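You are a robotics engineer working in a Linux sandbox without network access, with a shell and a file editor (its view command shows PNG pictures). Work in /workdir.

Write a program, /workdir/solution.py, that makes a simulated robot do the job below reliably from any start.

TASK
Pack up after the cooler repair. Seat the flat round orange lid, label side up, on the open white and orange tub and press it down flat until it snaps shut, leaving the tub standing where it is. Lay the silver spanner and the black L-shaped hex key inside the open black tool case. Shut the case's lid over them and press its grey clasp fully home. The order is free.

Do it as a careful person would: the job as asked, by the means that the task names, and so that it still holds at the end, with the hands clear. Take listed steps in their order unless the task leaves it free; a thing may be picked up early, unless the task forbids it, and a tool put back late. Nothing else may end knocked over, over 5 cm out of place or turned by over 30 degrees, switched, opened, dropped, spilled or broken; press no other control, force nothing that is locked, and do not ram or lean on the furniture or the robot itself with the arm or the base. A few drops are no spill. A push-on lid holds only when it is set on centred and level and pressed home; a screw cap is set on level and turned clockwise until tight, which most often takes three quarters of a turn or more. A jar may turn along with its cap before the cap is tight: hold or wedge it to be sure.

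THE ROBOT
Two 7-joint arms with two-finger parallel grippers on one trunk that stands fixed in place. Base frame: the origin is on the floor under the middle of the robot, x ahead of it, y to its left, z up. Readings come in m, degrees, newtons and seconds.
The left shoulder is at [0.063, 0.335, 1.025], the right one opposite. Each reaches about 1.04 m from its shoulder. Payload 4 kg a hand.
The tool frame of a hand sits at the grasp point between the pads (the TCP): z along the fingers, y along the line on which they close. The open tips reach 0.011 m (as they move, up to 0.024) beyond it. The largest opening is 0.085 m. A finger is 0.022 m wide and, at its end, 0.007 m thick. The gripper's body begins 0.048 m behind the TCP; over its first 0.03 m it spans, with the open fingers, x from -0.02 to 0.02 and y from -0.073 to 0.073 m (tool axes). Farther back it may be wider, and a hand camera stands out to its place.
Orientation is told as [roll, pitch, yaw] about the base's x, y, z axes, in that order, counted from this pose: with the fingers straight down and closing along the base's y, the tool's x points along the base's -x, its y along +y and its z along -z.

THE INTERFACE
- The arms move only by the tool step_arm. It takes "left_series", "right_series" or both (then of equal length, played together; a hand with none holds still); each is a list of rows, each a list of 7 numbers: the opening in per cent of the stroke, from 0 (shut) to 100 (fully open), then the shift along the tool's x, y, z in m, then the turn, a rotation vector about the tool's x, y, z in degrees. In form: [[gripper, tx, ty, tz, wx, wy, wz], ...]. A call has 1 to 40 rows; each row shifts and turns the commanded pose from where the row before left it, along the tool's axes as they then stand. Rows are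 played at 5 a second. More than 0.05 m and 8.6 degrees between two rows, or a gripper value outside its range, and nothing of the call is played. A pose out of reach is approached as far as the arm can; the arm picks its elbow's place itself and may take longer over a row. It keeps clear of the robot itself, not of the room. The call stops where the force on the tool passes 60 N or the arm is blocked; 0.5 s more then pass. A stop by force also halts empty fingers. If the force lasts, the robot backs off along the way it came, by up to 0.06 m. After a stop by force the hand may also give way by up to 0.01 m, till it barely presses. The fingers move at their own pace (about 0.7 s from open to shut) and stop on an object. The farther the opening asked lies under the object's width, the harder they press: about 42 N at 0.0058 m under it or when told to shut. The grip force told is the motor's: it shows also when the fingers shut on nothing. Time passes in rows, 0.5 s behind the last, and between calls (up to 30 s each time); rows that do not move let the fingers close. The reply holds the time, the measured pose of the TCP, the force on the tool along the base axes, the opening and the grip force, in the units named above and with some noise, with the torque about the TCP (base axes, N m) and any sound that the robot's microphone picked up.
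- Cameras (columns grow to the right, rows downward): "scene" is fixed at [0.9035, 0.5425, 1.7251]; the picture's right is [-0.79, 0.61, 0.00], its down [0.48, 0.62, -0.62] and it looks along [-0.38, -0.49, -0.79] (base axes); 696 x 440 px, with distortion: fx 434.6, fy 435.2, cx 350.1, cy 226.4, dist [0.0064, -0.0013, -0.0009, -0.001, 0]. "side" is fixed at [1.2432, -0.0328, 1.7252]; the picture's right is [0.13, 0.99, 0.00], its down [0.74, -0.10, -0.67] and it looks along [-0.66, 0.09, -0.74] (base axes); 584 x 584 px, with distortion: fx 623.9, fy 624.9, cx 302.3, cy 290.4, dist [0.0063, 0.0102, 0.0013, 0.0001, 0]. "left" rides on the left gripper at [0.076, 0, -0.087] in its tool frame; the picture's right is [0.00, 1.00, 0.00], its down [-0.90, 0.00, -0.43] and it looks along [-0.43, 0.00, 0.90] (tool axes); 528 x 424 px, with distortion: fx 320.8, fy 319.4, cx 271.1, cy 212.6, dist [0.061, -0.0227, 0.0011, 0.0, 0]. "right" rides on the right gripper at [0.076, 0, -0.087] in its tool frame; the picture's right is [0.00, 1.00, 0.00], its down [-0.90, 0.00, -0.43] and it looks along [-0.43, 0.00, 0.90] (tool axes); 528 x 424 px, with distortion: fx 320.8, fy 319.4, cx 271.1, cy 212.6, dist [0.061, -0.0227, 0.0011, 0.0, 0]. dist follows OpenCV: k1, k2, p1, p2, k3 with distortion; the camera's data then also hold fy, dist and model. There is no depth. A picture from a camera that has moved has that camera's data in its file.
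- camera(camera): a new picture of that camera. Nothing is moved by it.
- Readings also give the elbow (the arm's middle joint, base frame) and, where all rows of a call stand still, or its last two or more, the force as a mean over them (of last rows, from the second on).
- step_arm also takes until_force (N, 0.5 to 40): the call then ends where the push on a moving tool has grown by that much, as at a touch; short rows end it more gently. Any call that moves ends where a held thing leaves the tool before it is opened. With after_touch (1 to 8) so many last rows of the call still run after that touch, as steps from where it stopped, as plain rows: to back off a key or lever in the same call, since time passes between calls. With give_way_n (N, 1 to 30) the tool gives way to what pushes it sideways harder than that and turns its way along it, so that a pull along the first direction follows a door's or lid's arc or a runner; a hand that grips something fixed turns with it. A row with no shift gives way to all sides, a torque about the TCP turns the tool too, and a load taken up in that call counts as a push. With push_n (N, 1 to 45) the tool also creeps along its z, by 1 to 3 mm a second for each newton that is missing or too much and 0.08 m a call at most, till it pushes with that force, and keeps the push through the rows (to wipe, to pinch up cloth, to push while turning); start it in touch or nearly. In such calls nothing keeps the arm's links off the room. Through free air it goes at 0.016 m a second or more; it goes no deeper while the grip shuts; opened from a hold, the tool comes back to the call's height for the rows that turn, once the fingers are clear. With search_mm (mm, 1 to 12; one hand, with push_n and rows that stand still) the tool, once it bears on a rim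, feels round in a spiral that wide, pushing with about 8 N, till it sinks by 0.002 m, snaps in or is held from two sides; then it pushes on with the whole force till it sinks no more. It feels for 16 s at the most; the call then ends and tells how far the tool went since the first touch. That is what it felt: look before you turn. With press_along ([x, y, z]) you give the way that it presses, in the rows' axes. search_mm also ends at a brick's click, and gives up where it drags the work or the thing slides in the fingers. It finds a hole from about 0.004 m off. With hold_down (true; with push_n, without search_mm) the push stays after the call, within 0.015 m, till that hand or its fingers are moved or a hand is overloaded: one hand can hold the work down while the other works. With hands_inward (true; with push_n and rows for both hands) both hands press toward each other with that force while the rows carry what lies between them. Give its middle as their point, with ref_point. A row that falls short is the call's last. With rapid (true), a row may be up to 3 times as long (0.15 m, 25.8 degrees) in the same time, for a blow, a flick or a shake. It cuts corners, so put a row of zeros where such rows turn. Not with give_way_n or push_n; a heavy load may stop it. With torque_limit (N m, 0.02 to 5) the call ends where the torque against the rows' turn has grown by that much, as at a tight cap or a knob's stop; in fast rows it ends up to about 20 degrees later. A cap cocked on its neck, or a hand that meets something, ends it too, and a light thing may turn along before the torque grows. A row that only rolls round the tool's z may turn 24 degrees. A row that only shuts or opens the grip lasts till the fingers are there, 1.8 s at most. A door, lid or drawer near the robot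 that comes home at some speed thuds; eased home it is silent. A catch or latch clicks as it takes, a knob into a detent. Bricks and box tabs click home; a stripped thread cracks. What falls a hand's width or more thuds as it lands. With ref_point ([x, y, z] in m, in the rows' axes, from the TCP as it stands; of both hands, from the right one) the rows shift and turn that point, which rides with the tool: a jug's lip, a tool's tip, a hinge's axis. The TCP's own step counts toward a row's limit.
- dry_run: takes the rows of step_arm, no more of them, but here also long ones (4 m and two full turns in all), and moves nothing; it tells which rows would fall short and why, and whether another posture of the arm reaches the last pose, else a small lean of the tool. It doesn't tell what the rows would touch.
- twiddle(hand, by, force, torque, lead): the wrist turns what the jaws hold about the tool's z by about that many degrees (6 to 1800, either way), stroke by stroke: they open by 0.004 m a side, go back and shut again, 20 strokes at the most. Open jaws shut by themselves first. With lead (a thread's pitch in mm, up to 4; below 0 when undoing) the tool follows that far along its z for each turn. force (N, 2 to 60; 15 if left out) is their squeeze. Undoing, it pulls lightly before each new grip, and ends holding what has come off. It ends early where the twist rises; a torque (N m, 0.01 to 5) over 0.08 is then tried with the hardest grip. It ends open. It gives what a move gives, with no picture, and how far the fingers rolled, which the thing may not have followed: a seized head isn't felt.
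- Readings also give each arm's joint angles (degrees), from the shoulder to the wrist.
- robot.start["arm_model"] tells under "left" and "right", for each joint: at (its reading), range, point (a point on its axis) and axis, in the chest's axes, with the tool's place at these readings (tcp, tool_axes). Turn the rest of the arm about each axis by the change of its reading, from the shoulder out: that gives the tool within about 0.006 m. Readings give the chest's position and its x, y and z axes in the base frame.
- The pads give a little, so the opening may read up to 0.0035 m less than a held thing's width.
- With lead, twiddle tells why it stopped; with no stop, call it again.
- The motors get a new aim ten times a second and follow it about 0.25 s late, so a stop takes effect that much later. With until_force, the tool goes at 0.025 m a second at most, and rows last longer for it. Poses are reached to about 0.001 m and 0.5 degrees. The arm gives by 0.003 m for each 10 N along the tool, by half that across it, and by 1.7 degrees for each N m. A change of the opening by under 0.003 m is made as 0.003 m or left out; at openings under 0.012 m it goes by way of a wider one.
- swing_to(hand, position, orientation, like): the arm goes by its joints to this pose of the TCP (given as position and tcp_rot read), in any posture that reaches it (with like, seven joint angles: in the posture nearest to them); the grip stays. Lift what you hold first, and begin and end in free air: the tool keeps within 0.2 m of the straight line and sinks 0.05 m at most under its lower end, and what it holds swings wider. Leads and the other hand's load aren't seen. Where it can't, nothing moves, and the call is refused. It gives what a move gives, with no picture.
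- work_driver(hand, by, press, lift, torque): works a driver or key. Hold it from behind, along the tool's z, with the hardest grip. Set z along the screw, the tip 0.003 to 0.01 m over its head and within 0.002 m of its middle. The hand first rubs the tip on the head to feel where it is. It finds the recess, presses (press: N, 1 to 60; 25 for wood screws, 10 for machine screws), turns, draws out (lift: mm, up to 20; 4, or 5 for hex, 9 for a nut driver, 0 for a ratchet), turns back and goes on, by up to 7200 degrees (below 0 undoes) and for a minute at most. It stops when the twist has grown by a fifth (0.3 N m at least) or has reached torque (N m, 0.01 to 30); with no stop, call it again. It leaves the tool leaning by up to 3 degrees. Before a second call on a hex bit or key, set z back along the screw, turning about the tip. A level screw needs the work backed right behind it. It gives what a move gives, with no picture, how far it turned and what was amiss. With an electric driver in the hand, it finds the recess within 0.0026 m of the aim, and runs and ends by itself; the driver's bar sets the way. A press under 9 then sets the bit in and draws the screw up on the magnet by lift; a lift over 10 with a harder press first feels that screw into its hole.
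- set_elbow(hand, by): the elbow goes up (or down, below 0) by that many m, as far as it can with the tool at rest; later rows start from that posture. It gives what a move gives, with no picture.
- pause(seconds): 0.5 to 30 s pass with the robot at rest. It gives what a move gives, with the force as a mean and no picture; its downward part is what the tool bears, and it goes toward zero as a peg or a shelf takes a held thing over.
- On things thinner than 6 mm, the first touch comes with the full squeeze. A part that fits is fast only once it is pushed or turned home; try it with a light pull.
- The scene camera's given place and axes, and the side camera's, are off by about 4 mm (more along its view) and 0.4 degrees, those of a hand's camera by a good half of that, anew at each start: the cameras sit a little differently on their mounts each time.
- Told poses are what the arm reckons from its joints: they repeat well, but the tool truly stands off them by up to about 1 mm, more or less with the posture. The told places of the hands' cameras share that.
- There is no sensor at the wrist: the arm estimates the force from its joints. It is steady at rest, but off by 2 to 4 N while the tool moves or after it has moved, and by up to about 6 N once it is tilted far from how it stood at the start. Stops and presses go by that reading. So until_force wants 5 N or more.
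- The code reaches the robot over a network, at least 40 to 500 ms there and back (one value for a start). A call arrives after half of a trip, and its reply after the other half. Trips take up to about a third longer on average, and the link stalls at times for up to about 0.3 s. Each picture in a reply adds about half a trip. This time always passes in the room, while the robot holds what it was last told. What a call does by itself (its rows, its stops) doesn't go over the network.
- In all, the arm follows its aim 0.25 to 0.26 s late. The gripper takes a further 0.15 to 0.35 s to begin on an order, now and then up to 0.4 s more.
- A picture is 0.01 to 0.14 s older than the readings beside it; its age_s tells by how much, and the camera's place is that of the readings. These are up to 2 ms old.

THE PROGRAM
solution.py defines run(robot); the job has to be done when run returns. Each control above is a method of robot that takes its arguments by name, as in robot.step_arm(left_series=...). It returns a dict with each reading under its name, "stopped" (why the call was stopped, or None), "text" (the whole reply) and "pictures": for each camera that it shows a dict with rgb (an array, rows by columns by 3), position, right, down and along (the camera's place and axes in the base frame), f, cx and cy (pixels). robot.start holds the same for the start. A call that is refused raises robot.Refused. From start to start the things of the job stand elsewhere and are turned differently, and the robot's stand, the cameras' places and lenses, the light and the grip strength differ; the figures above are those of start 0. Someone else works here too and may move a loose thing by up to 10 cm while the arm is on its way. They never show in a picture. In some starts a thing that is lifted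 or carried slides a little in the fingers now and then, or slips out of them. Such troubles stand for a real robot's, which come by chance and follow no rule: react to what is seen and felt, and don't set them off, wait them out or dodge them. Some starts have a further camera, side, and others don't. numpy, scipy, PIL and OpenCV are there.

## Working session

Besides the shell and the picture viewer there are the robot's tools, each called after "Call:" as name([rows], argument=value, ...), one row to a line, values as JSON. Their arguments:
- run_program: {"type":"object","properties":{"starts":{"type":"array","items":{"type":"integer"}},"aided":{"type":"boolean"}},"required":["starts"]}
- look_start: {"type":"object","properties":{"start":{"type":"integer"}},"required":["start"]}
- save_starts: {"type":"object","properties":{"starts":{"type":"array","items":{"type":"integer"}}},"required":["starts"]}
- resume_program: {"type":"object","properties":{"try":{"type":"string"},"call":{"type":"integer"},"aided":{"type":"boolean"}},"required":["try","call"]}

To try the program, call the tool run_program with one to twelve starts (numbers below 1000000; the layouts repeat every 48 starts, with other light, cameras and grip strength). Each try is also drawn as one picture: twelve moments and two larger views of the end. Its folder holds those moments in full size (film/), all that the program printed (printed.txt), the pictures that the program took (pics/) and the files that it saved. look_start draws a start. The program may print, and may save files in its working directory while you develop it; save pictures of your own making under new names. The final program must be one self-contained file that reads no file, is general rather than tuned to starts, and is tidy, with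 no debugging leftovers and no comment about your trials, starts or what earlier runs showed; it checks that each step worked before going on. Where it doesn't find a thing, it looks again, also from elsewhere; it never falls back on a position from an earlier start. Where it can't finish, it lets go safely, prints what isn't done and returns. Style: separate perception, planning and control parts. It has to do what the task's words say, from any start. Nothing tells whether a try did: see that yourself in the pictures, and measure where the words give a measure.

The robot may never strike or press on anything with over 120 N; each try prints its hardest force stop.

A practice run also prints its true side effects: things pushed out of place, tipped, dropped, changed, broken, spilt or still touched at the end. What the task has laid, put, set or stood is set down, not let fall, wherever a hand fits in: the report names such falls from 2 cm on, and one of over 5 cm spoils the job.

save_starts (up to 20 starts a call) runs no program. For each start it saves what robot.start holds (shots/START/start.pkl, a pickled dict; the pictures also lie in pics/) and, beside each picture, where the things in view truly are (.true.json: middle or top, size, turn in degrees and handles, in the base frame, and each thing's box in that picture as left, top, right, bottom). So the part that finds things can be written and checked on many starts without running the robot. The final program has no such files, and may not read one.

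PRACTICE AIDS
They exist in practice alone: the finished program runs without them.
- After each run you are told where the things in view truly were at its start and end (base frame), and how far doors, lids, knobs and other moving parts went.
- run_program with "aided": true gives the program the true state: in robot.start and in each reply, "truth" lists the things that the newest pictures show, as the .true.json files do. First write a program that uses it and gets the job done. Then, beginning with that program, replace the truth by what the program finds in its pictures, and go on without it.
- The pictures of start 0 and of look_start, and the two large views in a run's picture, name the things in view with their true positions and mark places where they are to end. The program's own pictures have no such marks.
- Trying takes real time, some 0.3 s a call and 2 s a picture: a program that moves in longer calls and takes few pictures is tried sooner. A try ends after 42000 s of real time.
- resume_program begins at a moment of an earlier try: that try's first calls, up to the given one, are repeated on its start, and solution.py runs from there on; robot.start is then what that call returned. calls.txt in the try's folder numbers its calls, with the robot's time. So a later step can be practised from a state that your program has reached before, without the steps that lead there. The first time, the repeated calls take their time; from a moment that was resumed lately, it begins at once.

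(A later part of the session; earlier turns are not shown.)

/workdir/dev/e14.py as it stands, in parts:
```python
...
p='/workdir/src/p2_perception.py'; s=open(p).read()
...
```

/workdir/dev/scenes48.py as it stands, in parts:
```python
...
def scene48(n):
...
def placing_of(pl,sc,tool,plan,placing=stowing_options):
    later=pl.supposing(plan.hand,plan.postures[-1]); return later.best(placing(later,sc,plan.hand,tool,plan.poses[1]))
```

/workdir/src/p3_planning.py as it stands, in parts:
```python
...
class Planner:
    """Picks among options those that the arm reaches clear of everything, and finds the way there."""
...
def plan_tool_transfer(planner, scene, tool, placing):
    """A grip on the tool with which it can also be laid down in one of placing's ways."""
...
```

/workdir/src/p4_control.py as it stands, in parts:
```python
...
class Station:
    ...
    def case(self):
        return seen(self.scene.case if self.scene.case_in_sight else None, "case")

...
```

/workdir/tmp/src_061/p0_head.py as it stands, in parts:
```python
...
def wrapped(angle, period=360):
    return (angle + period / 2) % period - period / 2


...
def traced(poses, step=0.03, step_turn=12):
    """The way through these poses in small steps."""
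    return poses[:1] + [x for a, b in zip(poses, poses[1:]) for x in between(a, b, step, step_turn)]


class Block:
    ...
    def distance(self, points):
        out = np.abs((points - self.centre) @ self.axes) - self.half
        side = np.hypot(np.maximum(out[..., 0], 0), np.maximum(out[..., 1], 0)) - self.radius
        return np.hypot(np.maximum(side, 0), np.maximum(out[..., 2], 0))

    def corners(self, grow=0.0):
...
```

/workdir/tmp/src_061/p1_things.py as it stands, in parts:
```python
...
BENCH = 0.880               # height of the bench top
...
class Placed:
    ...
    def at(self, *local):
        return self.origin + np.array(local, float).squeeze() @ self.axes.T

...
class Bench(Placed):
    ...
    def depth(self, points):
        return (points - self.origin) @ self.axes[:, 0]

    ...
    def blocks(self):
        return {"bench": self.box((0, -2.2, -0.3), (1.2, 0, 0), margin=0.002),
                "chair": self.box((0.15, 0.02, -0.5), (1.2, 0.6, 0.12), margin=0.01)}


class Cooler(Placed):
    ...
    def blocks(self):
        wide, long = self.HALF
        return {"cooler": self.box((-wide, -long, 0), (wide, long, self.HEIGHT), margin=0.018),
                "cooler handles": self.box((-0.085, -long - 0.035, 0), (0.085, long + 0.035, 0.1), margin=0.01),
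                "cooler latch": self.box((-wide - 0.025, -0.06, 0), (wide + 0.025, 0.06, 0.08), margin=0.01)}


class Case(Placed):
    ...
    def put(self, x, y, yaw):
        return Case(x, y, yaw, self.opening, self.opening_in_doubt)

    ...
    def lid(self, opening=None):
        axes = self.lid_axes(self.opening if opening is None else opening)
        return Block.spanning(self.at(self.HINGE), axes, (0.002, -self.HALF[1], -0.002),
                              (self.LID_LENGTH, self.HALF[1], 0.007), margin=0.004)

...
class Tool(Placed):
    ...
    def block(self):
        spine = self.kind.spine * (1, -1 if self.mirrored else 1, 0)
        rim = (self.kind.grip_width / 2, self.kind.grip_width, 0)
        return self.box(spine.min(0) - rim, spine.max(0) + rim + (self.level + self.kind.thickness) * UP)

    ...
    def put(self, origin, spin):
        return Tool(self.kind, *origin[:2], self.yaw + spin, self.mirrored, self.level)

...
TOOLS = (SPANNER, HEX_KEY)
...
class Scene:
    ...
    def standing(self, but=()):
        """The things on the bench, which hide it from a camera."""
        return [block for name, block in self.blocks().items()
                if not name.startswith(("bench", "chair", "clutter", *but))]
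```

```bash
cd /workdir && sed -n 450,840p src/p4*.py; cat src/p5*.py
```

```text
    station.scene.case_handled = True
    station.scene.last_known[tool.kind] = tool.origin + drawn.p - down.p
    body.follow(hand, [shifted(body.aims[hand], drawn.p - down.p)], 0.006, push_n=12,
                press_along=(-UP @ down.R).tolist())
    body.aims[hand] = body.pose(hand)
    body.move(hand, away, body.BRISK)


def check_stowed(station, hand, laid):
    """Looks at the tool that has just been laid in the case."""
    body, scene, kind = station.body, station.scene, laid.kind
    body.grip(hand, STROKE)
    if station.case_has_left():
        raise Setback("the case is not where it was")
    tool = find_tool([station.view(hand)], kind, scene, laid.origin, IN_CASE) or laid
    if scene.case.bears(tool):
        raise Setback(f"the {kind.name} does not lie flat in the case")
    return tool


def bring_within_reach(station, tool):
    """Moves a tool that cannot be taken to the case from where it lies."""
    scene, planners = station.scene, (station.planner(), station.planner().brushing())
    for planner in planners:
        relay = plan_tool_transfer(planner, scene, tool, relay_options)
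        if relay:
            return transfer_tool(station, tool, relay, relay_options)
    nudges = (sweep_tool, sweeping_options), (rake_tool, raking_options), (free_tool, freeing_options)
    for planner, (nudge, options) in itertools.product(planners, nudges):
        plan = planner.best(options(planner, scene, tool))
        if plan:
            return nudge(station, tool, plan)
    raise Setback(f"no way to reach the {tool.kind.name}")


def stow_tool(station, kind):
    """Lays the tool in the case, or else brings it to where that can be done; tells whether it is in."""
    scene = station.scene
    station.case()
    station.case_has_left()
    tool = seen(scene.seen_close.pop(kind, None) or scene.tools.get(kind) or station.look_for(kind), kind.name)
    plan = plan_tool_transfer(station.planner(), scene, tool, stowing_options)
    if plan:
        scene.stowed[kind] = check_stowed(station, plan.hand, transfer_tool(station, tool, plan, stowing_options))
    elif tool.level == IN_CASE and not scene.may_lean(tool):
        scene.stowed[kind] = tool
    else:
        bring_within_reach(station, tool)
    return kind in scene.stowed


# ---------------------------------------------------------------- the case

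def shut_case(station):
    """Takes the lid's edge loosely between the fingers and eases it down."""
    body, scene = station.body, station.scene
    plan = station.go_by(lowering_options(scene.case), "reach the case's lid")
    hand, (_, astride, *arc, sliding_off, away) = plan.hand, plan.poses
    station.confirm_case(hand)
    body.move(hand, [backed_off(astride, 0.035)], body.BRISK)
    if body.feel(hand, astride, 8):
        raise Setback("the fingers met the case's lid")
    body.grip(hand, plan.opening)
    body.move(hand, arc, 0.006)
    body.move(hand, [sliding_off], body.CREEPING)
    body.move(hand, [away], body.BRISK)
    scene.case = Case(*scene.case.origin[:2], scene.case.yaw, 0)
    station.glance()
    if station.case().opening > 0:
        station.failed.append(plan)
        raise Setback("the case's lid did not come down")


def come_down_on(body, hand, pose, name, slack=0.005):
    """The finger tips feel for a top, which they should find in this pose."""
    body.move(hand, [shifted(pose, 0.016 * UP)], body.BRISK)
    body.feel(hand, shifted(pose, -0.01 * UP))
    if abs(body.pose(hand).p[2] - pose.p[2]) > slack:
        raise Setback(f"the {name} is not felt where it should be")


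def draw_along(body, hand, shift, depth):
    """The finger tips bear on what they touch, by aiming this deep into it, and slide it."""
    bearing = shifted(body.pose(hand), -depth * UP)
    drawn = shifted(bearing, shift + 0.003 * unit(shift))   # the arm lags under the drag
    body.follow(hand, [bearing, drawn], 0.006)
    return drawn


def drag_case(station, shift):
    body, scene = station.body, station.scene
    plan = station.go_by(case_drag_options(station.planner(), station.case(), shift), "slide the case")
    hand, down = plan.hand, plan.poses[2]
    station.confirm_case(hand)
    body.grip(hand, plan.opening)
    come_down_on(body, hand, down, "shut case", 0.007)
    draw_along(body, hand, shift, 0.012)
    scene.move_case(scene.case.put(*(scene.case.origin + shift)[:2], scene.case.yaw))
    scene.case_handled = True
    body.ease_off(hand, 0.04 * UP)
    body.move(hand, plan.poses[-1:], body.BRISK)


def hold_case(station, pinch):
    """The other hand bears on the shut lid, so that the case stays put when its clasp is pressed."""
    body = station.body
    plan = station.go(planned(plan_holding(station.planner(), pinch, station.scene.case), "hold the case"))
    body.grip(plan.hand, 0)
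    come_down_on(body, plan.hand, plan.poses[-1], "shut case")
    station.scene.case_handled = True
    firmest = min(body.arms[plan.hand].firmest_push(plan.poses[-1].p), 45 if station.scene.clasp_is_stiff else 38)
    for force in (firmest, 0.8 * firmest, 0.6 * firmest):
        body.press(plan.hand, -UP, 0.7 * force)
        if body.press(plan.hand, -UP, force, hold_down=True):
            return plan
    raise Setback("the case cannot be held down")


def raise_flap(body, case, pinch):
    """Pinches the flap lightly and swings it up, unless it stands up already."""
    hand = pinch.hand
    above, beside, *arc = clasp_lift(case, pinch.lean, pinch.side)
    body.grip(hand, PINCH_OPENING)
    body.move(hand, [above], body.BRISK)
    if body.feel(hand, beside, 8):
        raise Setback("the fingers met something over the clasp")
    body.grip(hand, Case.FLAP_WIDTH - 0.0025)
    if body.width(hand) > Case.FLAP_WIDTH + 0.004:
        raise Setback("the fingers hold something wider than the clasp")
    if body.width(hand) > Case.FLAP_WIDTH - 0.002:
        body.follow(hand, arc, 0.002)
    body.grip(hand, PINCH_OPENING)


def press_clasp(body, case, pinch):
    """Presses ever harder on the raised flap, until it clicks or the case slides off."""
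    hand, ahead = pinch.hand, case.axes[:, 0]
    before = clasp_push(case, pinch.lean, pinch.side)
    body.move(hand, [shifted(before, 0.006 * ahead)], body.SLOW)
    body.grip(hand, 0)
    body.feel(hand, shifted(before, -0.04 * ahead), 8)
    if pinch.lean < 0:      # the tips' edge bears on the flap: higher up it has more leverage
        body.ease_off(hand, 0.006 * ahead)
        higher = shifted(body.aims[hand], (before.p[2] + 0.007 - body.aims[hand].p[2]) * UP)
        body.move(hand, [higher], body.SLOW)
        body.feel(hand, shifted(higher, -0.015 * ahead), 8)
    downward = np.clip((pinch.lean + 8) / 80, 0, 0.27)    # just enough not to ride up the flap
    for force in (15, 22, 28, 33, 37, 41, 45):
        kept = body.press(hand, unit(-ahead - downward * UP), force, rows=8)
        if not kept or "click" in body.sounds or (before.p - body.pose(hand).p) @ ahead > 0.06:
            break
    body.ease_off(hand, 0.04 * unit(ahead + 0.25 * UP))
    body.move(hand, pinch.poses[:1], body.BRISK)


def close_clasp(station):
    """Does the next thing toward a clasped case, and tells whether the clasp has clicked home."""
    body, scene = station.body, station.scene
    if station.case().opening > 0:
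        shut_case(station)
    shift = planned(plan_case_shift(station.planner(), scene), "reach the clasp")
    if shift.any():
        drag_case(station, shift)
        return False
    pinch = station.go(planned(plan_clasping(station.planner(), scene.case), "reach the clasp"))
    station.confirm_case(pinch.hand)
    hold = hold_case(station, pinch)
    station.confirm_case(pinch.hand)
    body.sounds.clear()
    with station.forgiving(lambda: "click" in body.sounds):
        raise_flap(body, scene.case, pinch)
        press_clasp(body, scene.case, pinch)
        body.ease_off(hold.hand, 0.05 * UP)
        body.move(hold.hand, hold.poses[:1], body.BRISK)
    if "click" not in body.sounds:
        scene.clasp_is_stiff = True
        raise Setback("the clasp did not click")
    return True


def put_case_back(station):
    """Slides the case back if the robot has moved it, and tells whether it was seen in its place."""
    shift = station.scene.case_home - station.case().origin
    if np.linalg.norm(shift) < 0.02:
        return True
    drag_case(station, shift)
    return False


# ---------------------------------------------------------------- the orange lid

def slide_lid(station):
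    """Draws the lid with a finger tip until its rim juts over the bench's edge."""
    body, scene = station.body, station.scene
    goal = planned(plan_lid_slide(station.planner(), scene), "take the lid")
    plan = station.go_by(stroke_options(station.planner(), [scene.lid, goal], ("lid", "bench")), "slide the lid")
    hand, R = plan.hand, plan.poses[0].R
    for _ in range(4):
        view = station.view(hand)
        lid = find_lying_lid(view, scene)
        if lid is None or level_gap(lid, scene.lid) > 0.025:
            raise Setback("the lid is not where it was")
        scene.lid, scene.bench = lid, find_bench_edge(view, scene.bench, goal)
        if abs(scene.bench.depth(lid) - OVER_EDGE) < 0.005 and level_gap(lid, goal) < 0.02:
            return station.park(hand)
        goal = goal - (scene.bench.depth(goal) - OVER_EDGE) * scene.bench.axes[:, 0]
        body.grip(hand, 0)
        come_down_on(body, hand, tip_on(lid - scene.lid_upturned * LID_SKIRT * UP, R), "lid")
        drawn = draw_along(body, hand, goal - lid, 0.003)
        body.move(hand, [shifted(drawn, 0.02 * UP), backed_off(drawn, 0.12)], body.BRISK)
        body.grip(hand, STROKE)
        scene.lid = goal
    raise Setback("the lid does not follow the finger")


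def take_lid(station):
    """Grips the jutting lid by its rim; gives the plan, and the lid's place in the hand's axes."""
    body, scene = station.body, station.scene
    plan = station.go(planned(plan_lid_grip(station.planner(), scene, scene.lid), "take the lid"))
    hand, grip = plan.hand, plan.poses[1]
    body.grip(hand, plan.opening)
    if body.feel(hand, grip, 8) and not body.is_at(hand, grip, 0.003):
        raise Setback("the fingers met something at the lid")
    body.grip(hand, 0)
    if not holds(body, hand, LID_HEIGHT):
        raise Setback("the lid is not in the fingers")
    return plan, label_in_hand(scene.lid, scene.lid_upturned, grip)


def see_held_lid(station, hand, in_hand, view):
    """The lid's place in the hand's axes as this picture shows it, or None."""
    pose = station.body.pose(hand)
    expected = pose.p + pose.R @ in_hand
    lid = find_lid([view], station.scene, [expected[2] - BENCH], expected)
    if lid is not None and level_gap(lid, expected) < 0.045:
        return (lid - pose.p) @ pose.R
    return None


def bring_lid(station, hand, in_hand):
    """Brings the lid beside the tub, where the other hand's camera sees both; gives them and the picture."""
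    body, scene, watcher = station.body, station.scene, other_hand(hand)
    R, eyes = body.aims[hand].R, []
    for _ in range(4):
        plan = station.go_by(lid_place_options(hand, scene.tub, in_hand, R), "bring the lid to the tub")
        station.go(planned(plan_watching(station.planner(), plan, scene.tub, eyes), "watch the lid"))
        view = station.view(watcher)
        held, tub = see_held_lid(station, hand, in_hand, view), find_tub([view], scene)
        if held is None or tub is None:
            eyes.append(view.eye)
        elif level_gap(tub, scene.tub) < 0.02:
            return held, tub, view
        else:
            in_hand, scene.tub = held, tub
        station.park(watcher)
    raise Setback("lid and tub are not seen side by side")


def lower_lid(station, hand, in_hand):
    """Lowers the lid onto the tub's rim, watched all the way; gives the tub and the poses that follow."""
    body = station.body
    in_hand, tub, first_view = bring_lid(station, hand, in_hand)
    R = body.aims[hand].R
    body.move(hand, lid_place_poses(tub, in_hand, R)[1:2], body.SLOW)
    held = see_held_lid(station, hand, in_hand, station.view(other_hand(hand)))
    in_hand = in_hand if held is None else held
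    hover, above, laid, *rest = lid_place_poses(tub, in_hand, R)
    body.move(hand, [above], body.SLOW)
    body.feel(hand, laid, 8)
    hiding = [lid_block(pose.p + R @ in_hand) for pose in (hover, laid)]
    tub_stands = looks_unchanged(first_view, station.view(other_hand(hand)), tub_block(tub), hiding)
    if not (tub_stands and holds(body, hand, LID_HEIGHT)):
        body.move(hand, [above, shifted(hover, 0.02 * UP)], body.SLOW)
        raise Setback("the lid has slipped out" if tub_stands else "the tub is not where it was")
    return tub, rest


def return_lid(station, hand, in_hand, R):
    """Lays the held lid back on the bench; R are axes of the hand in which its label is up."""
    body = station.body
    with contextlib.suppress(Setback):
        station.park(other_hand(hand))
    for _ in range(3):
        with contextlib.suppress(Setback):
            if holds(body, hand, LID_HEIGHT):
                options = lid_return_options(station.scene.bench, hand, in_hand, R)
                _, above, down, away = station.go_anyhow(options, "put the lid back").poses
                body.move(hand, [above], body.SLOW)
                body.feel(hand, down, 8)
                body.grip(hand, LID_OPENING)
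                del station.at_work[hand]
                body.move(hand, [away], body.SLOW)
                station.scene.lid = on_bench(*(down.p + down.R @ in_hand)[:2], LID_HEIGHT)


def lay_lid(station):
    """Carries the lid to the tub, lays it on the rim and pushes it on into its seat."""
    body, scene = station.body, station.scene
    taking, in_hand = take_lid(station)
    hand, scene.lid = taking.hand, None
    try:
        body.move(hand, taking.poses[2:], body.SLOW)
        tub, (clear, before, pushed, away) = lower_lid(station, hand, in_hand)
    except Setback:
        if holds(body, hand, LID_HEIGHT):
            return_lid(station, hand, in_hand, taking.poses[-1].R)
        raise
    body.grip(hand, LID_OPENING)
    body.move(hand, [clear], body.SLOW)
    body.grip(hand, 0)
    body.move(hand, [before], body.SLOW)
    body.follow(hand, [pushed], 0.002, until_force=10)
    body.move(hand, [before, away], body.SLOW)
    lid = seen(find_lid([station.view(other_hand(hand))], scene, [LID_ON_TUB], tub), "lid")
    if level_gap(lid, tub) > 0.03:
        raise Setback("the lid is not on the tub")
    scene.lid = scene.tub + lid - tub
    station.park(other_hand(hand), hand)


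def feel_lid_slope(body, hand, R, middle):
    """Feels round the lid's middle; gives the direction in which it rises, times the height that it gains."""
    heights = []
    for way in LID_PROBES:
        come_down_on(body, hand, tip_on(middle + way, R), "lid", 0.009)
        heights.append(body.pose(hand).p[2])
        body.ease_off(hand, 0.014 * UP)
    return np.mean([2 * height * unit(way) for height, way in zip(heights, LID_PROBES)], axis=0)


def seat_lid(body, hand, R, lid, middle):
    """Draws the loose lid until it drops level into its seat.

    Off the middle, its skirt rests on the rim, and the side to which it has to go stands higher.
    A finger tip on that side rocks it level, so that it slides without catching.
    """
    for _ in range(5):
        slope = feel_lid_slope(body, hand, R, middle)
        if np.linalg.norm(slope) < 0.0008:
            return
        come_down_on(body, hand, tip_on(lid + 0.035 * unit(slope), R), "lid", 0.009)
        draw_along(body, hand, max(level_gap(lid, middle), 0.005) * unit(slope), 0.003)
        body.ease_off(hand, 0.016 * UP)
        lid = middle
    raise Setback("the lid does not lie level on the tub")


def press_until_snap(body, hand):
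    """Presses down ever harder; with short pushes, where the arm is too far out to keep the force up."""
    steady = True
    for force in (15, 22, 28, 33, 39, 45):
        steady = steady and body.press(hand, -UP, force)
        if not steady and "snap" not in body.sounds:
            body.press_briefly(hand, -UP, 1.1 * force)
        if "snap" in body.sounds:
            return


def press_lid(station):
    """A finger tip seats the loose lid, and presses on its middle until it snaps."""
    body, scene = station.body, station.scene
    plan = station.go_by(lid_press_options(station.planner(), scene.lid), "press the lid")
    hand, R = plan.hand, plan.poses[0].R
    lid = find_lid([station.view(hand)], scene, [LID_ON_TUB], scene.lid)
    if lid is None or level_gap(lid, scene.lid) > 0.02:
        raise Setback("the tub is not where it was")
    middle = lid + (scene.tub - scene.lid) * (1, 1, 0)
    body.sounds.clear()
    with station.forgiving(lambda: "snap" in body.sounds):
        body.grip(hand, 0)
        seat_lid(body, hand, R, lid, middle)
        come_down_on(body, hand, tip_on(middle, R), "lid", 0.008)
        press_until_snap(body, hand)
        body.ease_off(hand, 0.04 * UP)
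        body.move(hand, plan.poses[-2:], body.BRISK)
    if "snap" not in body.sounds:
        raise Setback("the lid did not snap")


def seal_tub(station):
    """Puts the lid on the tub, if it is not there, and snaps it shut."""
    seen(station.scene.lid, "lid")
    seen(station.scene.tub, "tub")
    if not station.scene.lid_is_on_tub():
        slide_lid(station)
        lay_lid(station)
    press_lid(station)
    return True


# ================================================================ the job

TRIES, ROUNDS = 9, 2


def carry_out(station, step):
    """Repeats a step, each time after a new look, until it tells that it is done."""
    search, knocks = station.scene.bench is None, 0
    for tried in range(TRIES):
        try:
            if search:
                station.survey(thorough=tried > 0)
            else:
                station.glance()
            search = False
            if step(station):
                return True
            station.failed += station.at_work.values()      # if that has changed nothing, another way is preferred
        except (Setback, ValueError) as setback:    # a fit may break down on a poor picture
            print(f"setback: {setback}")
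            search = search or isinstance(setback, Unseen)
            station.withdraw()
            knocks += isinstance(setback, Knock)
            if knocks > 1:
                break
    return False


Step = namedtuple("Step", "action needs if_undone")

STOW_SPANNER = Step(lambda station: stow_tool(station, SPANNER), (), "the spanner is not in the case")
STOW_HEX_KEY = Step(lambda station: stow_tool(station, HEX_KEY), (), "the hex key is not in the case")
CLOSE_CASE = Step(close_clasp, (STOW_SPANNER, STOW_HEX_KEY), "the case is not shut and clasped")
SEAL_TUB = Step(seal_tub, (), "the lid is not snapped onto the tub")


def run(robot):
    station = Station(robot)
    undone, case_in_place = [STOW_SPANNER, STOW_HEX_KEY, CLOSE_CASE, SEAL_TUB], True
    for step in undone * ROUNDS:
        if step in undone and not any(needed in undone for needed in step.needs):
            if carry_out(station, step.action):
                undone.remove(step)
            if step is CLOSE_CASE:
                case_in_place = carry_out(station, put_case_back)
    with contextlib.suppress(Setback):
        station.park()
    faults = [step.if_undone for step in undone] + ["the case is not back in its place"] * (not case_in_place)
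    print("not done: " + "; ".join(faults) if faults else "done")
```

```bash
cd /workdir && cat dev/scenes48.py dev/t_high.py; nproc; ls tmp | head -50
```

```text
exec(open('/workdir/dev/lib.py').read())
warnings.simplefilter('ignore')
exec(source('p4').split('class Body')[0])
def plain(x):
    if isinstance(x,(Placed,Block,Scene)): return ('obj',type(x).__name__,plain(vars(x)))
    if isinstance(x,ToolKind): return ('kind',x.name)
    if isinstance(x,dict): return ('dict',[(plain(k),plain(v)) for k,v in x.items()])
    if isinstance(x,list): return [plain(v) for v in x]
    return x
def unplain(x):
    if isinstance(x,tuple) and x and isinstance(x[0],str):
        if x[0]=='obj':
            o=object.__new__(globals()[x[1]]); vars(o).update(unplain(x[2])); return o
        if x[0]=='kind': return {k.name:k for k in TOOLS}[x[1]]
        if x[0]=='dict': return {unplain(k):unplain(v) for k,v in x[1]}
    if isinstance(x,list): return [unplain(v) for v in x]
    return x
def scene48(n):
    f=f'/workdir/tmp/scene48_{n}.pkl'
    if os.path.exists(f): return unplain(pickle.load(open(f,'rb')))
    d=glob.glob(f'/workdir/runs/06[2-5]_start{192+n}')[0]
    fs=[f for f in sorted(glob.glob(d+'/pics/*t.png')) if not os.path.basename(f).startswith('000')][:3]
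    V=[hand_view(f) for f in fs]; sc=Scene(); sc.bench=find_bench(V); sc.cooler=find_cooler(V,sc.bench)
    sc.move_case(find_case(V,sc.bench,sc.standing())); sc.lid=find_lid(V,sc); sc.tub=find_tub(V,sc)
    sc.tools={k:t for k in TOOLS for t in [find_tool(V,k,sc)] if t}; sc.clutter=find_clutter(V,sc.bench,sc.standing())
    pickle.dump(plain(sc),open(f,'wb')); return sc
st=pickle.load(open('/workdir/shots/3/start.pkl','rb')); arms={h:Arm(st,h) for h in HANDS}
Q={h:arms[h].postures(parking_options(h)[0].poses[0])[0] for h in HANDS}
def placing_of(pl,sc,tool,plan,placing=stowing_options):
    later=pl.supposing(plan.hand,plan.postures[-1]); return later.best(placing(later,sc,plan.hand,tool,plan.poses[1]))
exec(open('/workdir/dev/scenes48.py').read())
for n in range(int(sys.argv[1]),48,2):
    sc=scene48(n); pl=Planner(arms,sc,Q); o=f'{n} case {sc.case.origin[:2].round(2)} {wrapped(sc.case.yaw):.0f} depth {sc.bench.depth(sc.case.origin):.2f}'
    for k in TOOLS:
        tool=sc.tools.get(k); p=tool and plan_tool_transfer(pl,sc,tool,stowing_options)
        if p:
            w=placing_of(pl,sc,tool,p); P=np.array([q.p for q in traced(w.poses[:-3])]); high=P[:,2].max()-BENCH>0.12
            o+=f' | {p.hand[0]} {w.cost:.1f} {"HIGH" if high else "low"} edge {sc.bench.depth(P).min():.2f}'; sc.stowed[k]=w.laid
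        else: o+=' | none'
        sc.tools.pop(k,None)
    print(o,flush=True)
2
a.txt
b.txt
c0scene.png
c1.txt
c11scene.png
c14scene.png
c18scene.png
c2.txt
c3.txt
c32scene.png
c4.txt
c8scene.png
caseset.pkl
d1.py
d2.py
d3.py
d4.py
d5.py
d6.py
d7.py
d8.py
e1.py
e10.py
e11.py
e2.py
e20.py
e21.py
e22.py
e23.py
e24.py
e25.py
e26.py
e27.py
e28.py
e29.py
e3.py
e30.py
e31.py
e32.py
e33.py
e34.py
e35.py
e4.py
e5.py
e6.py
e7.py
e8.py
e9.py
e_off.py
h0.txt
```

```bash
cd /workdir && cat > dev/t_shift.py <<'EOF'
exec(open('/workdir/dev/scenes48.py').read())
import time
L=[3,5,11,12,19,22,32,40,42,45][int(sys.argv[1])::2]
def both(sc):
    sc=copy.copy(sc); sc.tools=dict(sc.tools); sc.stowed={}; o=''; tot=0
    for k in TOOLS:
        pl=Planner(arms,sc,Q); tool=sc.tools.get(k); p=tool and plan_tool_transfer(pl,sc,tool,stowing_options)
        if p:
            w=placing_of(pl,sc,tool,p); P=np.array([q.p for q in traced(w.poses[:-3])]); high=P[:,2].max()-BENCH>0.12
            o+=f' | {p.hand[0]} {w.cost:.1f} {"HIGH" if high else "low"} e{sc.bench.depth(P).min():.2f}'; sc.stowed[k]=w.laid
        else: o+=' | none'
        sc.tools.pop(k,None)
    return o
for n in L:
    sc=scene48(n); case=sc.case
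    print(f'{n} case {case.origin[:2].round(2)} {wrapped(case.yaw):.0f} open {case.opening:.0f} depth {sc.bench.depth(case.origin):.2f} tools',[t.origin[:2].round(2).tolist() for t in sc.tools.values()],'tub',sc.tub[:2].round(2),'lid',sc.lid[:2].round(2),'cooler',sc.cooler.origin[:2].round(2),flush=True)
    others=sc.standing(but=("case","clasp"))+sc.clutter+[t.block() for t in sc.tools.values()]
    def room(shift):
        points = case.at(np.mgrid[-0.13:0.135:0.029, -0.165:0.135:0.029, :1].reshape(3, -1).T) + shift
        return min(*(block.distance(points).min() for block in others), sc.bench.depth(points).min() + 0.03)
    r0=room(np.zeros(3))
    for dx,dy in itertools.product((0,0.06,0.12,0.18),(0,0.08,-0.08)):
        s=sc.bench.axes@(dx,dy,0); r=min(room(p*s) for p in (0.33,0.66,1))
        if r<min(0.01,r0-0.002): print('   ',dx,dy,'blocked'); continue
        s2=copy.copy(sc); s2.case=case.put(*(case.origin+s)[:2],case.yaw); t=time.time()
        print('   ',dx,dy,both(s2),f'{time.time()-t:.0f}s',flush=True)
EOF
(timeout 570 python3 dev/t_shift.py 0 > tmp/s0.txt 2>&1 &) ; timeout 570 python3 dev/t_shift.py 1 > tmp/s1.txt 2>&1; sleep 3; cat tmp/s0.txt tmp/s1.txt | grep -v blocked
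```

```text
3 case [0.59 0.04] 80 open 92 depth 0.11 tools [[0.77, -0.16], [0.64, -0.31]] tub [0.75 0.28] lid [0.57 0.32] cooler [ 1.09 -0.28]
    0 0  | r 2.9 HIGH e0.13 | r 5.5 HIGH e0.15 21s
    0 0.08  | r 3.0 HIGH e0.12 | r 5.9 HIGH e0.13 15s
    0 -0.08  | none | r 2.2 HIGH e0.16 16s
    0.06 0  | r 2.3 HIGH e0.18 | r 4.2 HIGH e0.13 16s
    0.06 0.08  | r 2.7 HIGH e0.15 | r 3.8 HIGH e0.11 10s
    0.06 -0.08  | none | r 2.1 HIGH e0.14 9s
    0.12 0  | r 2.5 HIGH e0.17 | r 2.8 HIGH e0.16 7s
    0.12 0.08  | r 3.1 HIGH e0.10 | r 4.0 HIGH e0.11 5s
    0.12 -0.08  | none | r 2.0 HIGH e0.16 8s
    0.18 0  | r 2.1 low e0.05 | r 3.5 HIGH e0.15 7s
    0.18 0.08  | r 2.3 low e0.05 | r 6.0 HIGH e0.14 4s
    0.18 -0.08  | none | r 1.8 low e0.05 8s
11 case [0.51 0.04] 70 open 90 depth 0.14 tools [[0.6, -0.4], [0.46, -0.45]] tub [0.61 0.41] lid [0.47 0.32] cooler [ 0.98 -0.28]
    0 0  | r 2.9 HIGH e0.16 | r 4.9 HIGH e0.08 16s
    0 -0.08  | r 2.3 low e0.16 | r 4.0 HIGH e0.08 11s
    0.06 0  | r 2.9 HIGH e0.15 | r 2.6 HIGH e0.08 9s
    0.06 -0.08  | r 2.2 HIGH e0.18 | r 2.8 HIGH e0.08 17s
    0.12 0.08  | r 2.5 HIGH e0.16 | r 3.2 HIGH e0.08 8s
19 case [0.56 0.05] 141 open 93 depth 0.12 tools [[0.67, -0.38], [0.8, -0.31]] tub [0.73 0.35] lid [0.52 0.32] cooler [ 1.04 -0.27]
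    0 0  | r 2.5 HIGH e0.13 | none 8s
    0 0.08  | r 2.7 HIGH e0.13 | none 4s
    0 -0.08  | r 2.5 HIGH e0.13 | none 6s
    0.06 0  | r 1.3 low e0.08 | none 4s
    0.06 0.08  | r 1.4 low e0.08 | none 4s
    0.06 -0.08  | r 1.6 low e0.04 | none 6s
    0.12 0  | r 1.3 low e0.14 | none 4s
    0.12 0.08  | r 1.4 low e0.14 | none 4s
    0.12 -0.08  | r 1.2 low e0.14 | none 4s
    0.18 0  | r 1.3 low e0.20 | none 4s
    0.18 0.08  | r 1.5 low e0.16 | none 3s
    0.18 -0.08  | r 1.2 low e0.20 | none 4s
32 case [0.77 0.1 ] -3 open 93 depth 0.34 tools [[0.48, -0.15], [0.68, -0.2]] tub [0.73 0.35] lid [0.52 0.32] cooler [ 1.04 -0.28]
    0 0  | l 3.5 HIGH e0.05 | l 5.3 HIGH e0.16 17s
    0 0.08  | l 3.0 low e0.05 | r 5.6 low e0.24 11s
    0 -0.08  | l 3.8 HIGH e0.05 | none 8s
    0.06 0  | none | none 3s
    0.06 0.08  | none | none 2s
    0.06 -0.08  | none | none 2s
    0.12 0  | none | none 1s
    0.12 0.08  | none | none 1s
    0.12 -0.08  | none | none 1s
    0.18 0  | none | none 1s
    0.18 0.08  | none | none 1s
    0.18 -0.08  | none | none 1s
42 case [ 0.68 -0.05] 103 open 90 depth 0.20 tools [[0.58, -0.35], [0.62, -0.62]] tub [0.82 0.19] lid [0.57 0.22] cooler [ 1.09 -0.38]
    0 0  | r 2.1 HIGH e0.10 | r 2.8 HIGH e0.14 10s
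5 case [ 0.63 -0.09] 96 open 91 depth 0.19 tools [[0.66, -0.43], [0.59, -0.27]] tub [0.7  0.32] lid [0.52 0.32] cooler [ 1.04 -0.28]
    0 0  | r 2.2 HIGH e0.19 | r 2.6 HIGH e0.16 21s
    0 0.08  | r 2.4 HIGH e0.18 | r 2.8 HIGH e0.16 17s
12 case [0.55 0.01] 89 open 92 depth 0.12 tools [[0.63, -0.46]] tub [0.8  0.08] lid [0.52 0.22] cooler [ 1.03 -0.39]
    0 0  | r 2.9 HIGH e0.13 | none 8s
    0 -0.08  | r 2.8 HIGH e0.13 | none 13s
22 case [ 0.66 -0.08] 73 open 91 depth 0.23 tools [[0.64, -0.5], [0.65, -0.27]] tub [0.66 0.37] lid [0.52 0.22] cooler [ 1.03 -0.38]
    0 0  | r 2.1 HIGH e0.21 | r 2.2 HIGH e0.17 23s
    0 0.08  | r 2.1 HIGH e0.16 | r 2.7 HIGH e0.18 11s
    0 -0.08  | r 2.0 HIGH e0.21 | none 9s
    0.06 0  | r 2.0 HIGH e0.17 | r 2.4 HIGH e0.17 12s
    0.06 0.08  | r 2.1 HIGH e0.17 | r 2.5 HIGH e0.17 9s
    0.06 -0.08  | r 2.0 HIGH e0.17 | r 2.4 low e0.07 17s
    0.12 0  | r 1.7 low e0.05 | r 2.0 low e0.09 7s
    0.12 0.08  | r 2.0 low e0.05 | r 2.1 low e0.09 7s
    0.12 -0.08  | r 2.2 low e0.09 | r 4.8 low e0.13 5s
    0.18 0  | r 1.9 low e0.11 | r 2.5 low e0.15 6s
    0.18 0.08  | r 2.2 low e0.11 | r 4.6 low e0.11 6s
    0.18 -0.08  | none | none 0s
40 case [0.53 0.04] 110 open 91 depth 0.15 tools [[0.7, -0.51], [0.5, -0.24]] tub [0.48 0.49] lid [0.47 0.27] cooler [ 0.99 -0.33]
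    0 0  | r 2.9 HIGH e0.16 | r 3.4 HIGH e0.12 9s
    0 -0.08  | r 2.6 HIGH e0.16 | r 3.3 HIGH e0.12 12s
    0.06 0  | r 2.9 HIGH e0.20 | r 2.9 HIGH e0.12 12s
    0.12 0  | r 1.8 low e0.08 | r 2.0 low e0.08 9s
    0.12 0.08  | r 1.8 low e0.08 | r 2.0 low e0.08 7s
    0.18 0.08  | r 1.9 low e0.14 | r 1.6 low e0.10 7s
45 case [ 0.5  -0.05] 93 open 90 depth 0.12 tools [[0.6, -0.38], [0.62, -0.52]] tub [0.63 0.27] lid [0.47 0.27] cooler [ 0.99 -0.33]
    0 0  | r 2.7 HIGH e0.13 | r 4.7 HIGH e0.09 23s
    0 0.08  | r 2.6 HIGH e0.15 | r 4.8 HIGH e0.09 21s
    0 -0.08  | r 2.4 HIGH e0.16 | r 4.0 HIGH e0.09 29s
    0.06 0  | r 2.2 HIGH e0.19 | r 3.6 HIGH e0.13 28s
    0.06 0.08  | r 2.2 HIGH e0.19 | r 3.6 HIGH e0.13 22s
    0.06 -0.08  | r 2.4 HIGH e0.16 | r 2.9 HIGH e0.20 10s
```

```bash
cd /workdir && cat > dev/t_spin.py <<'EOF'
exec(open('/workdir/dev/scenes48.py').read())
import time
L=[3,5,11,12,19,22,40,42,45,32][int(sys.argv[1])::2]
cw=carrying_ways
def carrying_ways(case,a,b):
    return (w for w in cw(case,a,b) if len(w)<5)
def both(sc):
    sc=copy.copy(sc); sc.tools=dict(sc.tools); sc.stowed={}; o=''
    for k in TOOLS:
        pl=Planner(arms,sc,Q); tool=sc.tools.get(k); p=tool and plan_tool_transfer(pl,sc,tool,stowing_options)
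        if p:
            w=placing_of(pl,sc,tool,p); P=np.array([q.p for q in traced(w.poses[:-3])])
            o+=f' {w.cost:.1f}/e{100*sc.bench.depth(P).min():.0f}'; sc.stowed[k]=w.laid
        else: o+=' none'
        sc.tools.pop(k,None)
    return o
def foot(c):
    return np.vstack([np.linspace(a,b,9) for bl in c.blocks().values() for a,b in itertools.combinations(bl.corners(),2)])
for n in L:
    sc=scene48(n); case=sc.case
    print(f'{n} case {case.origin[:2].round(2)} {wrapped(case.yaw):.0f} depth {sc.bench.depth(case.origin):.2f}',flush=True)
    others=sc.standing(but=("case","clasp"))+sc.clutter+[t.block() for t in sc.tools.values()]
    def room(c):
        points=foot(c); return min(block.distance(points).min() for block in others)
    r0=room(case)
    for spin in (25,45,65):
      o=f'  {spin}:'
      for dx,dy in ((0,0),(0.05,0),(0.1,0)):
        s=sc.bench.axes@(dx,dy,0); way=[case.put(*(case.origin+p*s)[:2],case.yaw+p*spin) for p in np.linspace(0,1,7)[1:]]
        r=min(map(room,way))
        if r<min(0.012,r0-0.002): o+=f' [{dx} blocked]'; continue
        s2=copy.copy(sc); s2.case=way[-1]; t=time.time()
        o+=f' [{dx}{both(s2)} {time.time()-t:.0f}s]'
      print(o,flush=True)
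EOF
(timeout 570 python3 dev/t_spin.py 0 > tmp/s0.txt 2>&1 &) ; timeout 570 python3 dev/t_spin.py 1 > tmp/s1.txt 2>&1; while pgrep -f t_spin.py >/dev/null; do sleep 2; done; cat tmp/s0.txt tmp/s1.txt
```

```text
3 case [0.59 0.04] 80 depth 0.11
  25: [0 21.3/e-9 17.8/e-6 15s] [0.05 13.2/e-4 7.6/e-1 7s] [0.1 4.5/e1 3.2/e4 4s]
  45: [0 11.8/e-4 7.2/e-1 10s] [0.05 4.1/e1 2.6/e4 6s] [0.1 2.4/e6 4.1/e6 6s]
  65: [0 3.3/e2 3.2/e2 9s] [0.05 1.7/e7 1.6/e7 6s] [0.1 none 1.1/e12 3s]
11 case [0.51 0.04] 70 depth 0.14
  25: [0 22.6/e-8 21.8/e-5 23s] [0.05 13.7/e-3 16.2/e-3 23s] [0.1 blocked]
  45: [0 13.2/e-4 9.1/e-1 22s] [0.05 4.2/e1 5.4/e1 22s] [0.1 2.0/e6 2.1/e6 5s]
  65: [0 3.5/e1 3.3/e6 11s] [0.05 1.5/e6 2.4/e6 4s] [0.1 1.6/e7 1.7/e7 6s]
19 case [0.56 0.05] 141 depth 0.12
  25: [0 1.5/e9 none 5s] [0.05 1.6/e14 none 3s] [0.1 1.3/e19 none 2s]
  45: [0 1.5/e12 none 3s] [0.05 1.6/e16 none 3s] [0.1 1.3/e22 none 3s]
  65: [0 1.5/e12 none 3s] [0.05 1.6/e15 none 2s] [0.1 1.3/e22 none 3s]
40 case [0.53 0.04] 110 depth 0.15
  25: [0 3.0/e2 2.7/e5 5s] [0.05 1.8/e7 2.3/e5 5s] [0.1 1.7/e9 1.4/e9 7s]
  45: [0 1.8/e6 1.6/e6 8s] [0.05 1.7/e11 1.8/e5 7s] [0.1 1.7/e16 1.5/e12 6s]
  65: [0 blocked] [0.05 1.5/e19 1.6/e12 6s] [0.1 1.7/e23 1.6/e12 8s]
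45 case [ 0.5  -0.05] 93 depth 0.12
  25: [0 14.7/e-6 10.7/e-2 31s] [0.05 5.3/e-1 5.8/e3 24s] [0.1 1.7/e4 3.7/e4 15s]
  45: [0 4.4/e0 3.8/e4 20s] [0.05 1.7/e5 2.4/e5 9s] [0.1 1.3/e6 2.6/e10 8s]
  65: [0 1.8/e8 3.2/e5 15s] [0.05 1.3/e9 3.0/e9 8s] [0.1 1.2/e15 2.3/e14 7s]
5 case [ 0.63 -0.09] 96 depth 0.19
  25: [0 blocked] [0.05 blocked] [0.1 blocked]
  45: [0 blocked] [0.05 blocked] [0.1 blocked]
  65: [0 blocked] [0.05 blocked] [0.1 blocked]
12 case [0.55 0.01] 89 depth 0.12
  25: [0 17.6/e-7 none 9s] [0.05 blocked] [0.1 blocked]
  45: [0 5.6/e-1 none 8s] [0.05 blocked] [0.1 blocked]
  65: [0 blocked] [0.05 blocked] [0.1 blocked]
22 case [ 0.66 -0.08] 73 depth 0.23
  25: [0 4.0/e2 4.4/e2 17s] [0.05 1.6/e7 2.3/e7 8s] [0.1 1.4/e8 1.7/e8 7s]
  45: [0 1.5/e6 none 4s] [0.05 1.3/e11 none 4s] [0.1 1.3/e12 1.7/e14 6s]
  65: [0 1.4/e8 2.0/e12 8s] [0.05 1.3/e17 1.8/e22 6s] [0.1 1.4/e15 1.6/e22 4s]
42 case [ 0.68 -0.05] 103 depth 0.20
  25: [0 1.3/e5 1.8/e5 6s] [0.05 1.2/e10 1.7/e10 5s] [0.1 1.2/e10 2.1/e14 3s]
  45: [0 1.7/e8 2.0/e8 4s] [0.05 1.2/e10 1.7/e13 4s] [0.1 1.2/e10 2.1/e14 4s]
  65: [0 1.6/e10 1.6/e14 4s] [0.05 1.2/e10 1.8/e14 4s] [0.1 blocked]
32 case [0.77 0.1 ] -3 depth 0.34
  25: [0 2.5/e5 5.7/e11 6s] [0.05 none none 4s] [0.1 none none 2s]
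  45: [0 2.0/e5 2.4/e7 7s] [0.05 2.0/e5 2.6/e9 6s] [0.1 2.1/e4 4.8/e17 5s]
  65: [0 1.9/e5 2.5/e7 4s] [0.05 1.9/e5 2.4/e8 4s] [0.1 2.0/e4 2.1/e17 4s]
```

```bash
cd /workdir; pgrep -fa t_spin; diff -rq src tmp/src_061; cp -r src tmp/src_076; cat dev/ed.py; grep -n "case_home\|def find_case" src/*.py; grep -n "def find_case" -A48 src/p2*.py
```

```text
Files src/p2_perception.py and tmp/src_061/p2_perception.py differ
Files src/p3_planning.py and tmp/src_061/p3_planning.py differ
Files src/p4_control.py and tmp/src_061/p4_control.py differ
def sub(part,old,new,count=1):
    import glob
    p=glob.glob(f'/workdir/src/{part}_*.py')[0] if len(part)==2 else part; s=open(p).read()
    assert s.count(old)>=1,('missing',old); assert count!=1 or s.count(old)==1,('many',old)
    open(p,'w').write(s.replace(old,new))
src/p1_things.py:231:        self.case_home = None       # where the case is to be left
src/p1_things.py:243:            self.case_home = case.origin
src/p1_things.py:245:            self.case_home = self.case_home + case.origin - self.case.origin    # someone else wants it there
src/p2_perception.py:284:def find_case(views, bench, others, last=None, lid_known=False):
src/p4_control.py:632:    shift = station.scene.case_home - station.case().origin
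284:def find_case(views, bench, others, last=None, lid_known=False):
285-    """The case and how its lid stands. It is sought near its last place, if there is one."""
286-    evidence = []
287-    for view in views:
288-        weights = case_evidence(view, bench)
289-        evidence.append(np.where(view.silhouette(others), np.minimum(weights, 0), weights))
290-    if last is None:
291-        dark = np.vstack([view.ground(0.03)[ndimage.binary_erosion(weights > 0.5, iterations=4)]
292-                          for view, weights in zip(views, evidence)])
293-        if len(dark) < 50:
294-            return None
295-        centre, yaws = np.median(dark, axis=0), range(0, 360, 20)
296-    else:
297-        centre, yaws = last.origin, last.yaw + np.array([-25, 0, 25])
298-
299-    def under(shell):
300-        return np.concatenate([weights[view.silhouette(shell)] for view, weights in zip(views, evidence)])
301-
302-    def covered(case):
303-        if lid_known and case.opening:      # seen edge-on from close by, each degree of the lid tells
304-            return max((under([case.tray(), case.lid(end)]) for end in np.linspace(*Case.STAYS_OPEN, 11)), key=np.sum)
305-        return under(case.shell())
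306-
307-    def fit(opening, free):
308-        def case_at(p):
309-            return Case(*p[:3], np.clip(p[3], *Case.STAYS_OPEN) if free else opening)
310-
311-        shifts = np.arange(-0.1, 0.11, 0.05)
312-        starts = itertools.product(centre[0] + shifts, centre[1] + shifts, yaws, [opening])
313-        return case_at(fit_silhouette(views, evidence, lambda p: case_at(p).shell(), starts, (0.02, 0.02, 8, 6 * free)))
314-
315-    if lid_known:
316-        rough = fit(last.opening, False)
317-        case, quality = fit_case_outline(views, last.put(*rough.origin[:2], rough.yaw))
318-        unmoved, unmoved_quality = fit_case_outline(views, last)
319-        if unmoved_quality > 0.7 * quality and covered(unmoved).sum() > 0.85 * covered(case).sum():
320-            case = unmoved
321-    else:
322-        favour_shut = 1.08 if last is not None and last.opening == 0 else 0.8   # a lid seen edge-on hardly shows
323-        case = max(fit(97, True), fit(0, False),
324-                   key=lambda found: covered(found).sum() * (1 if found.opening else favour_shut))
325-        case, _ = fit_case_outline(views, case)
326-        if case.opening:
327-            upright, laid_back = (covered(Case(*case.origin[:2], case.yaw, end)).sum() for end in Case.STAYS_OPEN)
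328-            case.opening_in_doubt = covered(case).sum() - min(upright, laid_back) < 70
329-    black = covered(case)
330-    return case if black.sum() > max(250, (0.6 if lid_known else 0.7) * np.abs(black).sum()) else None
331-
332-
```

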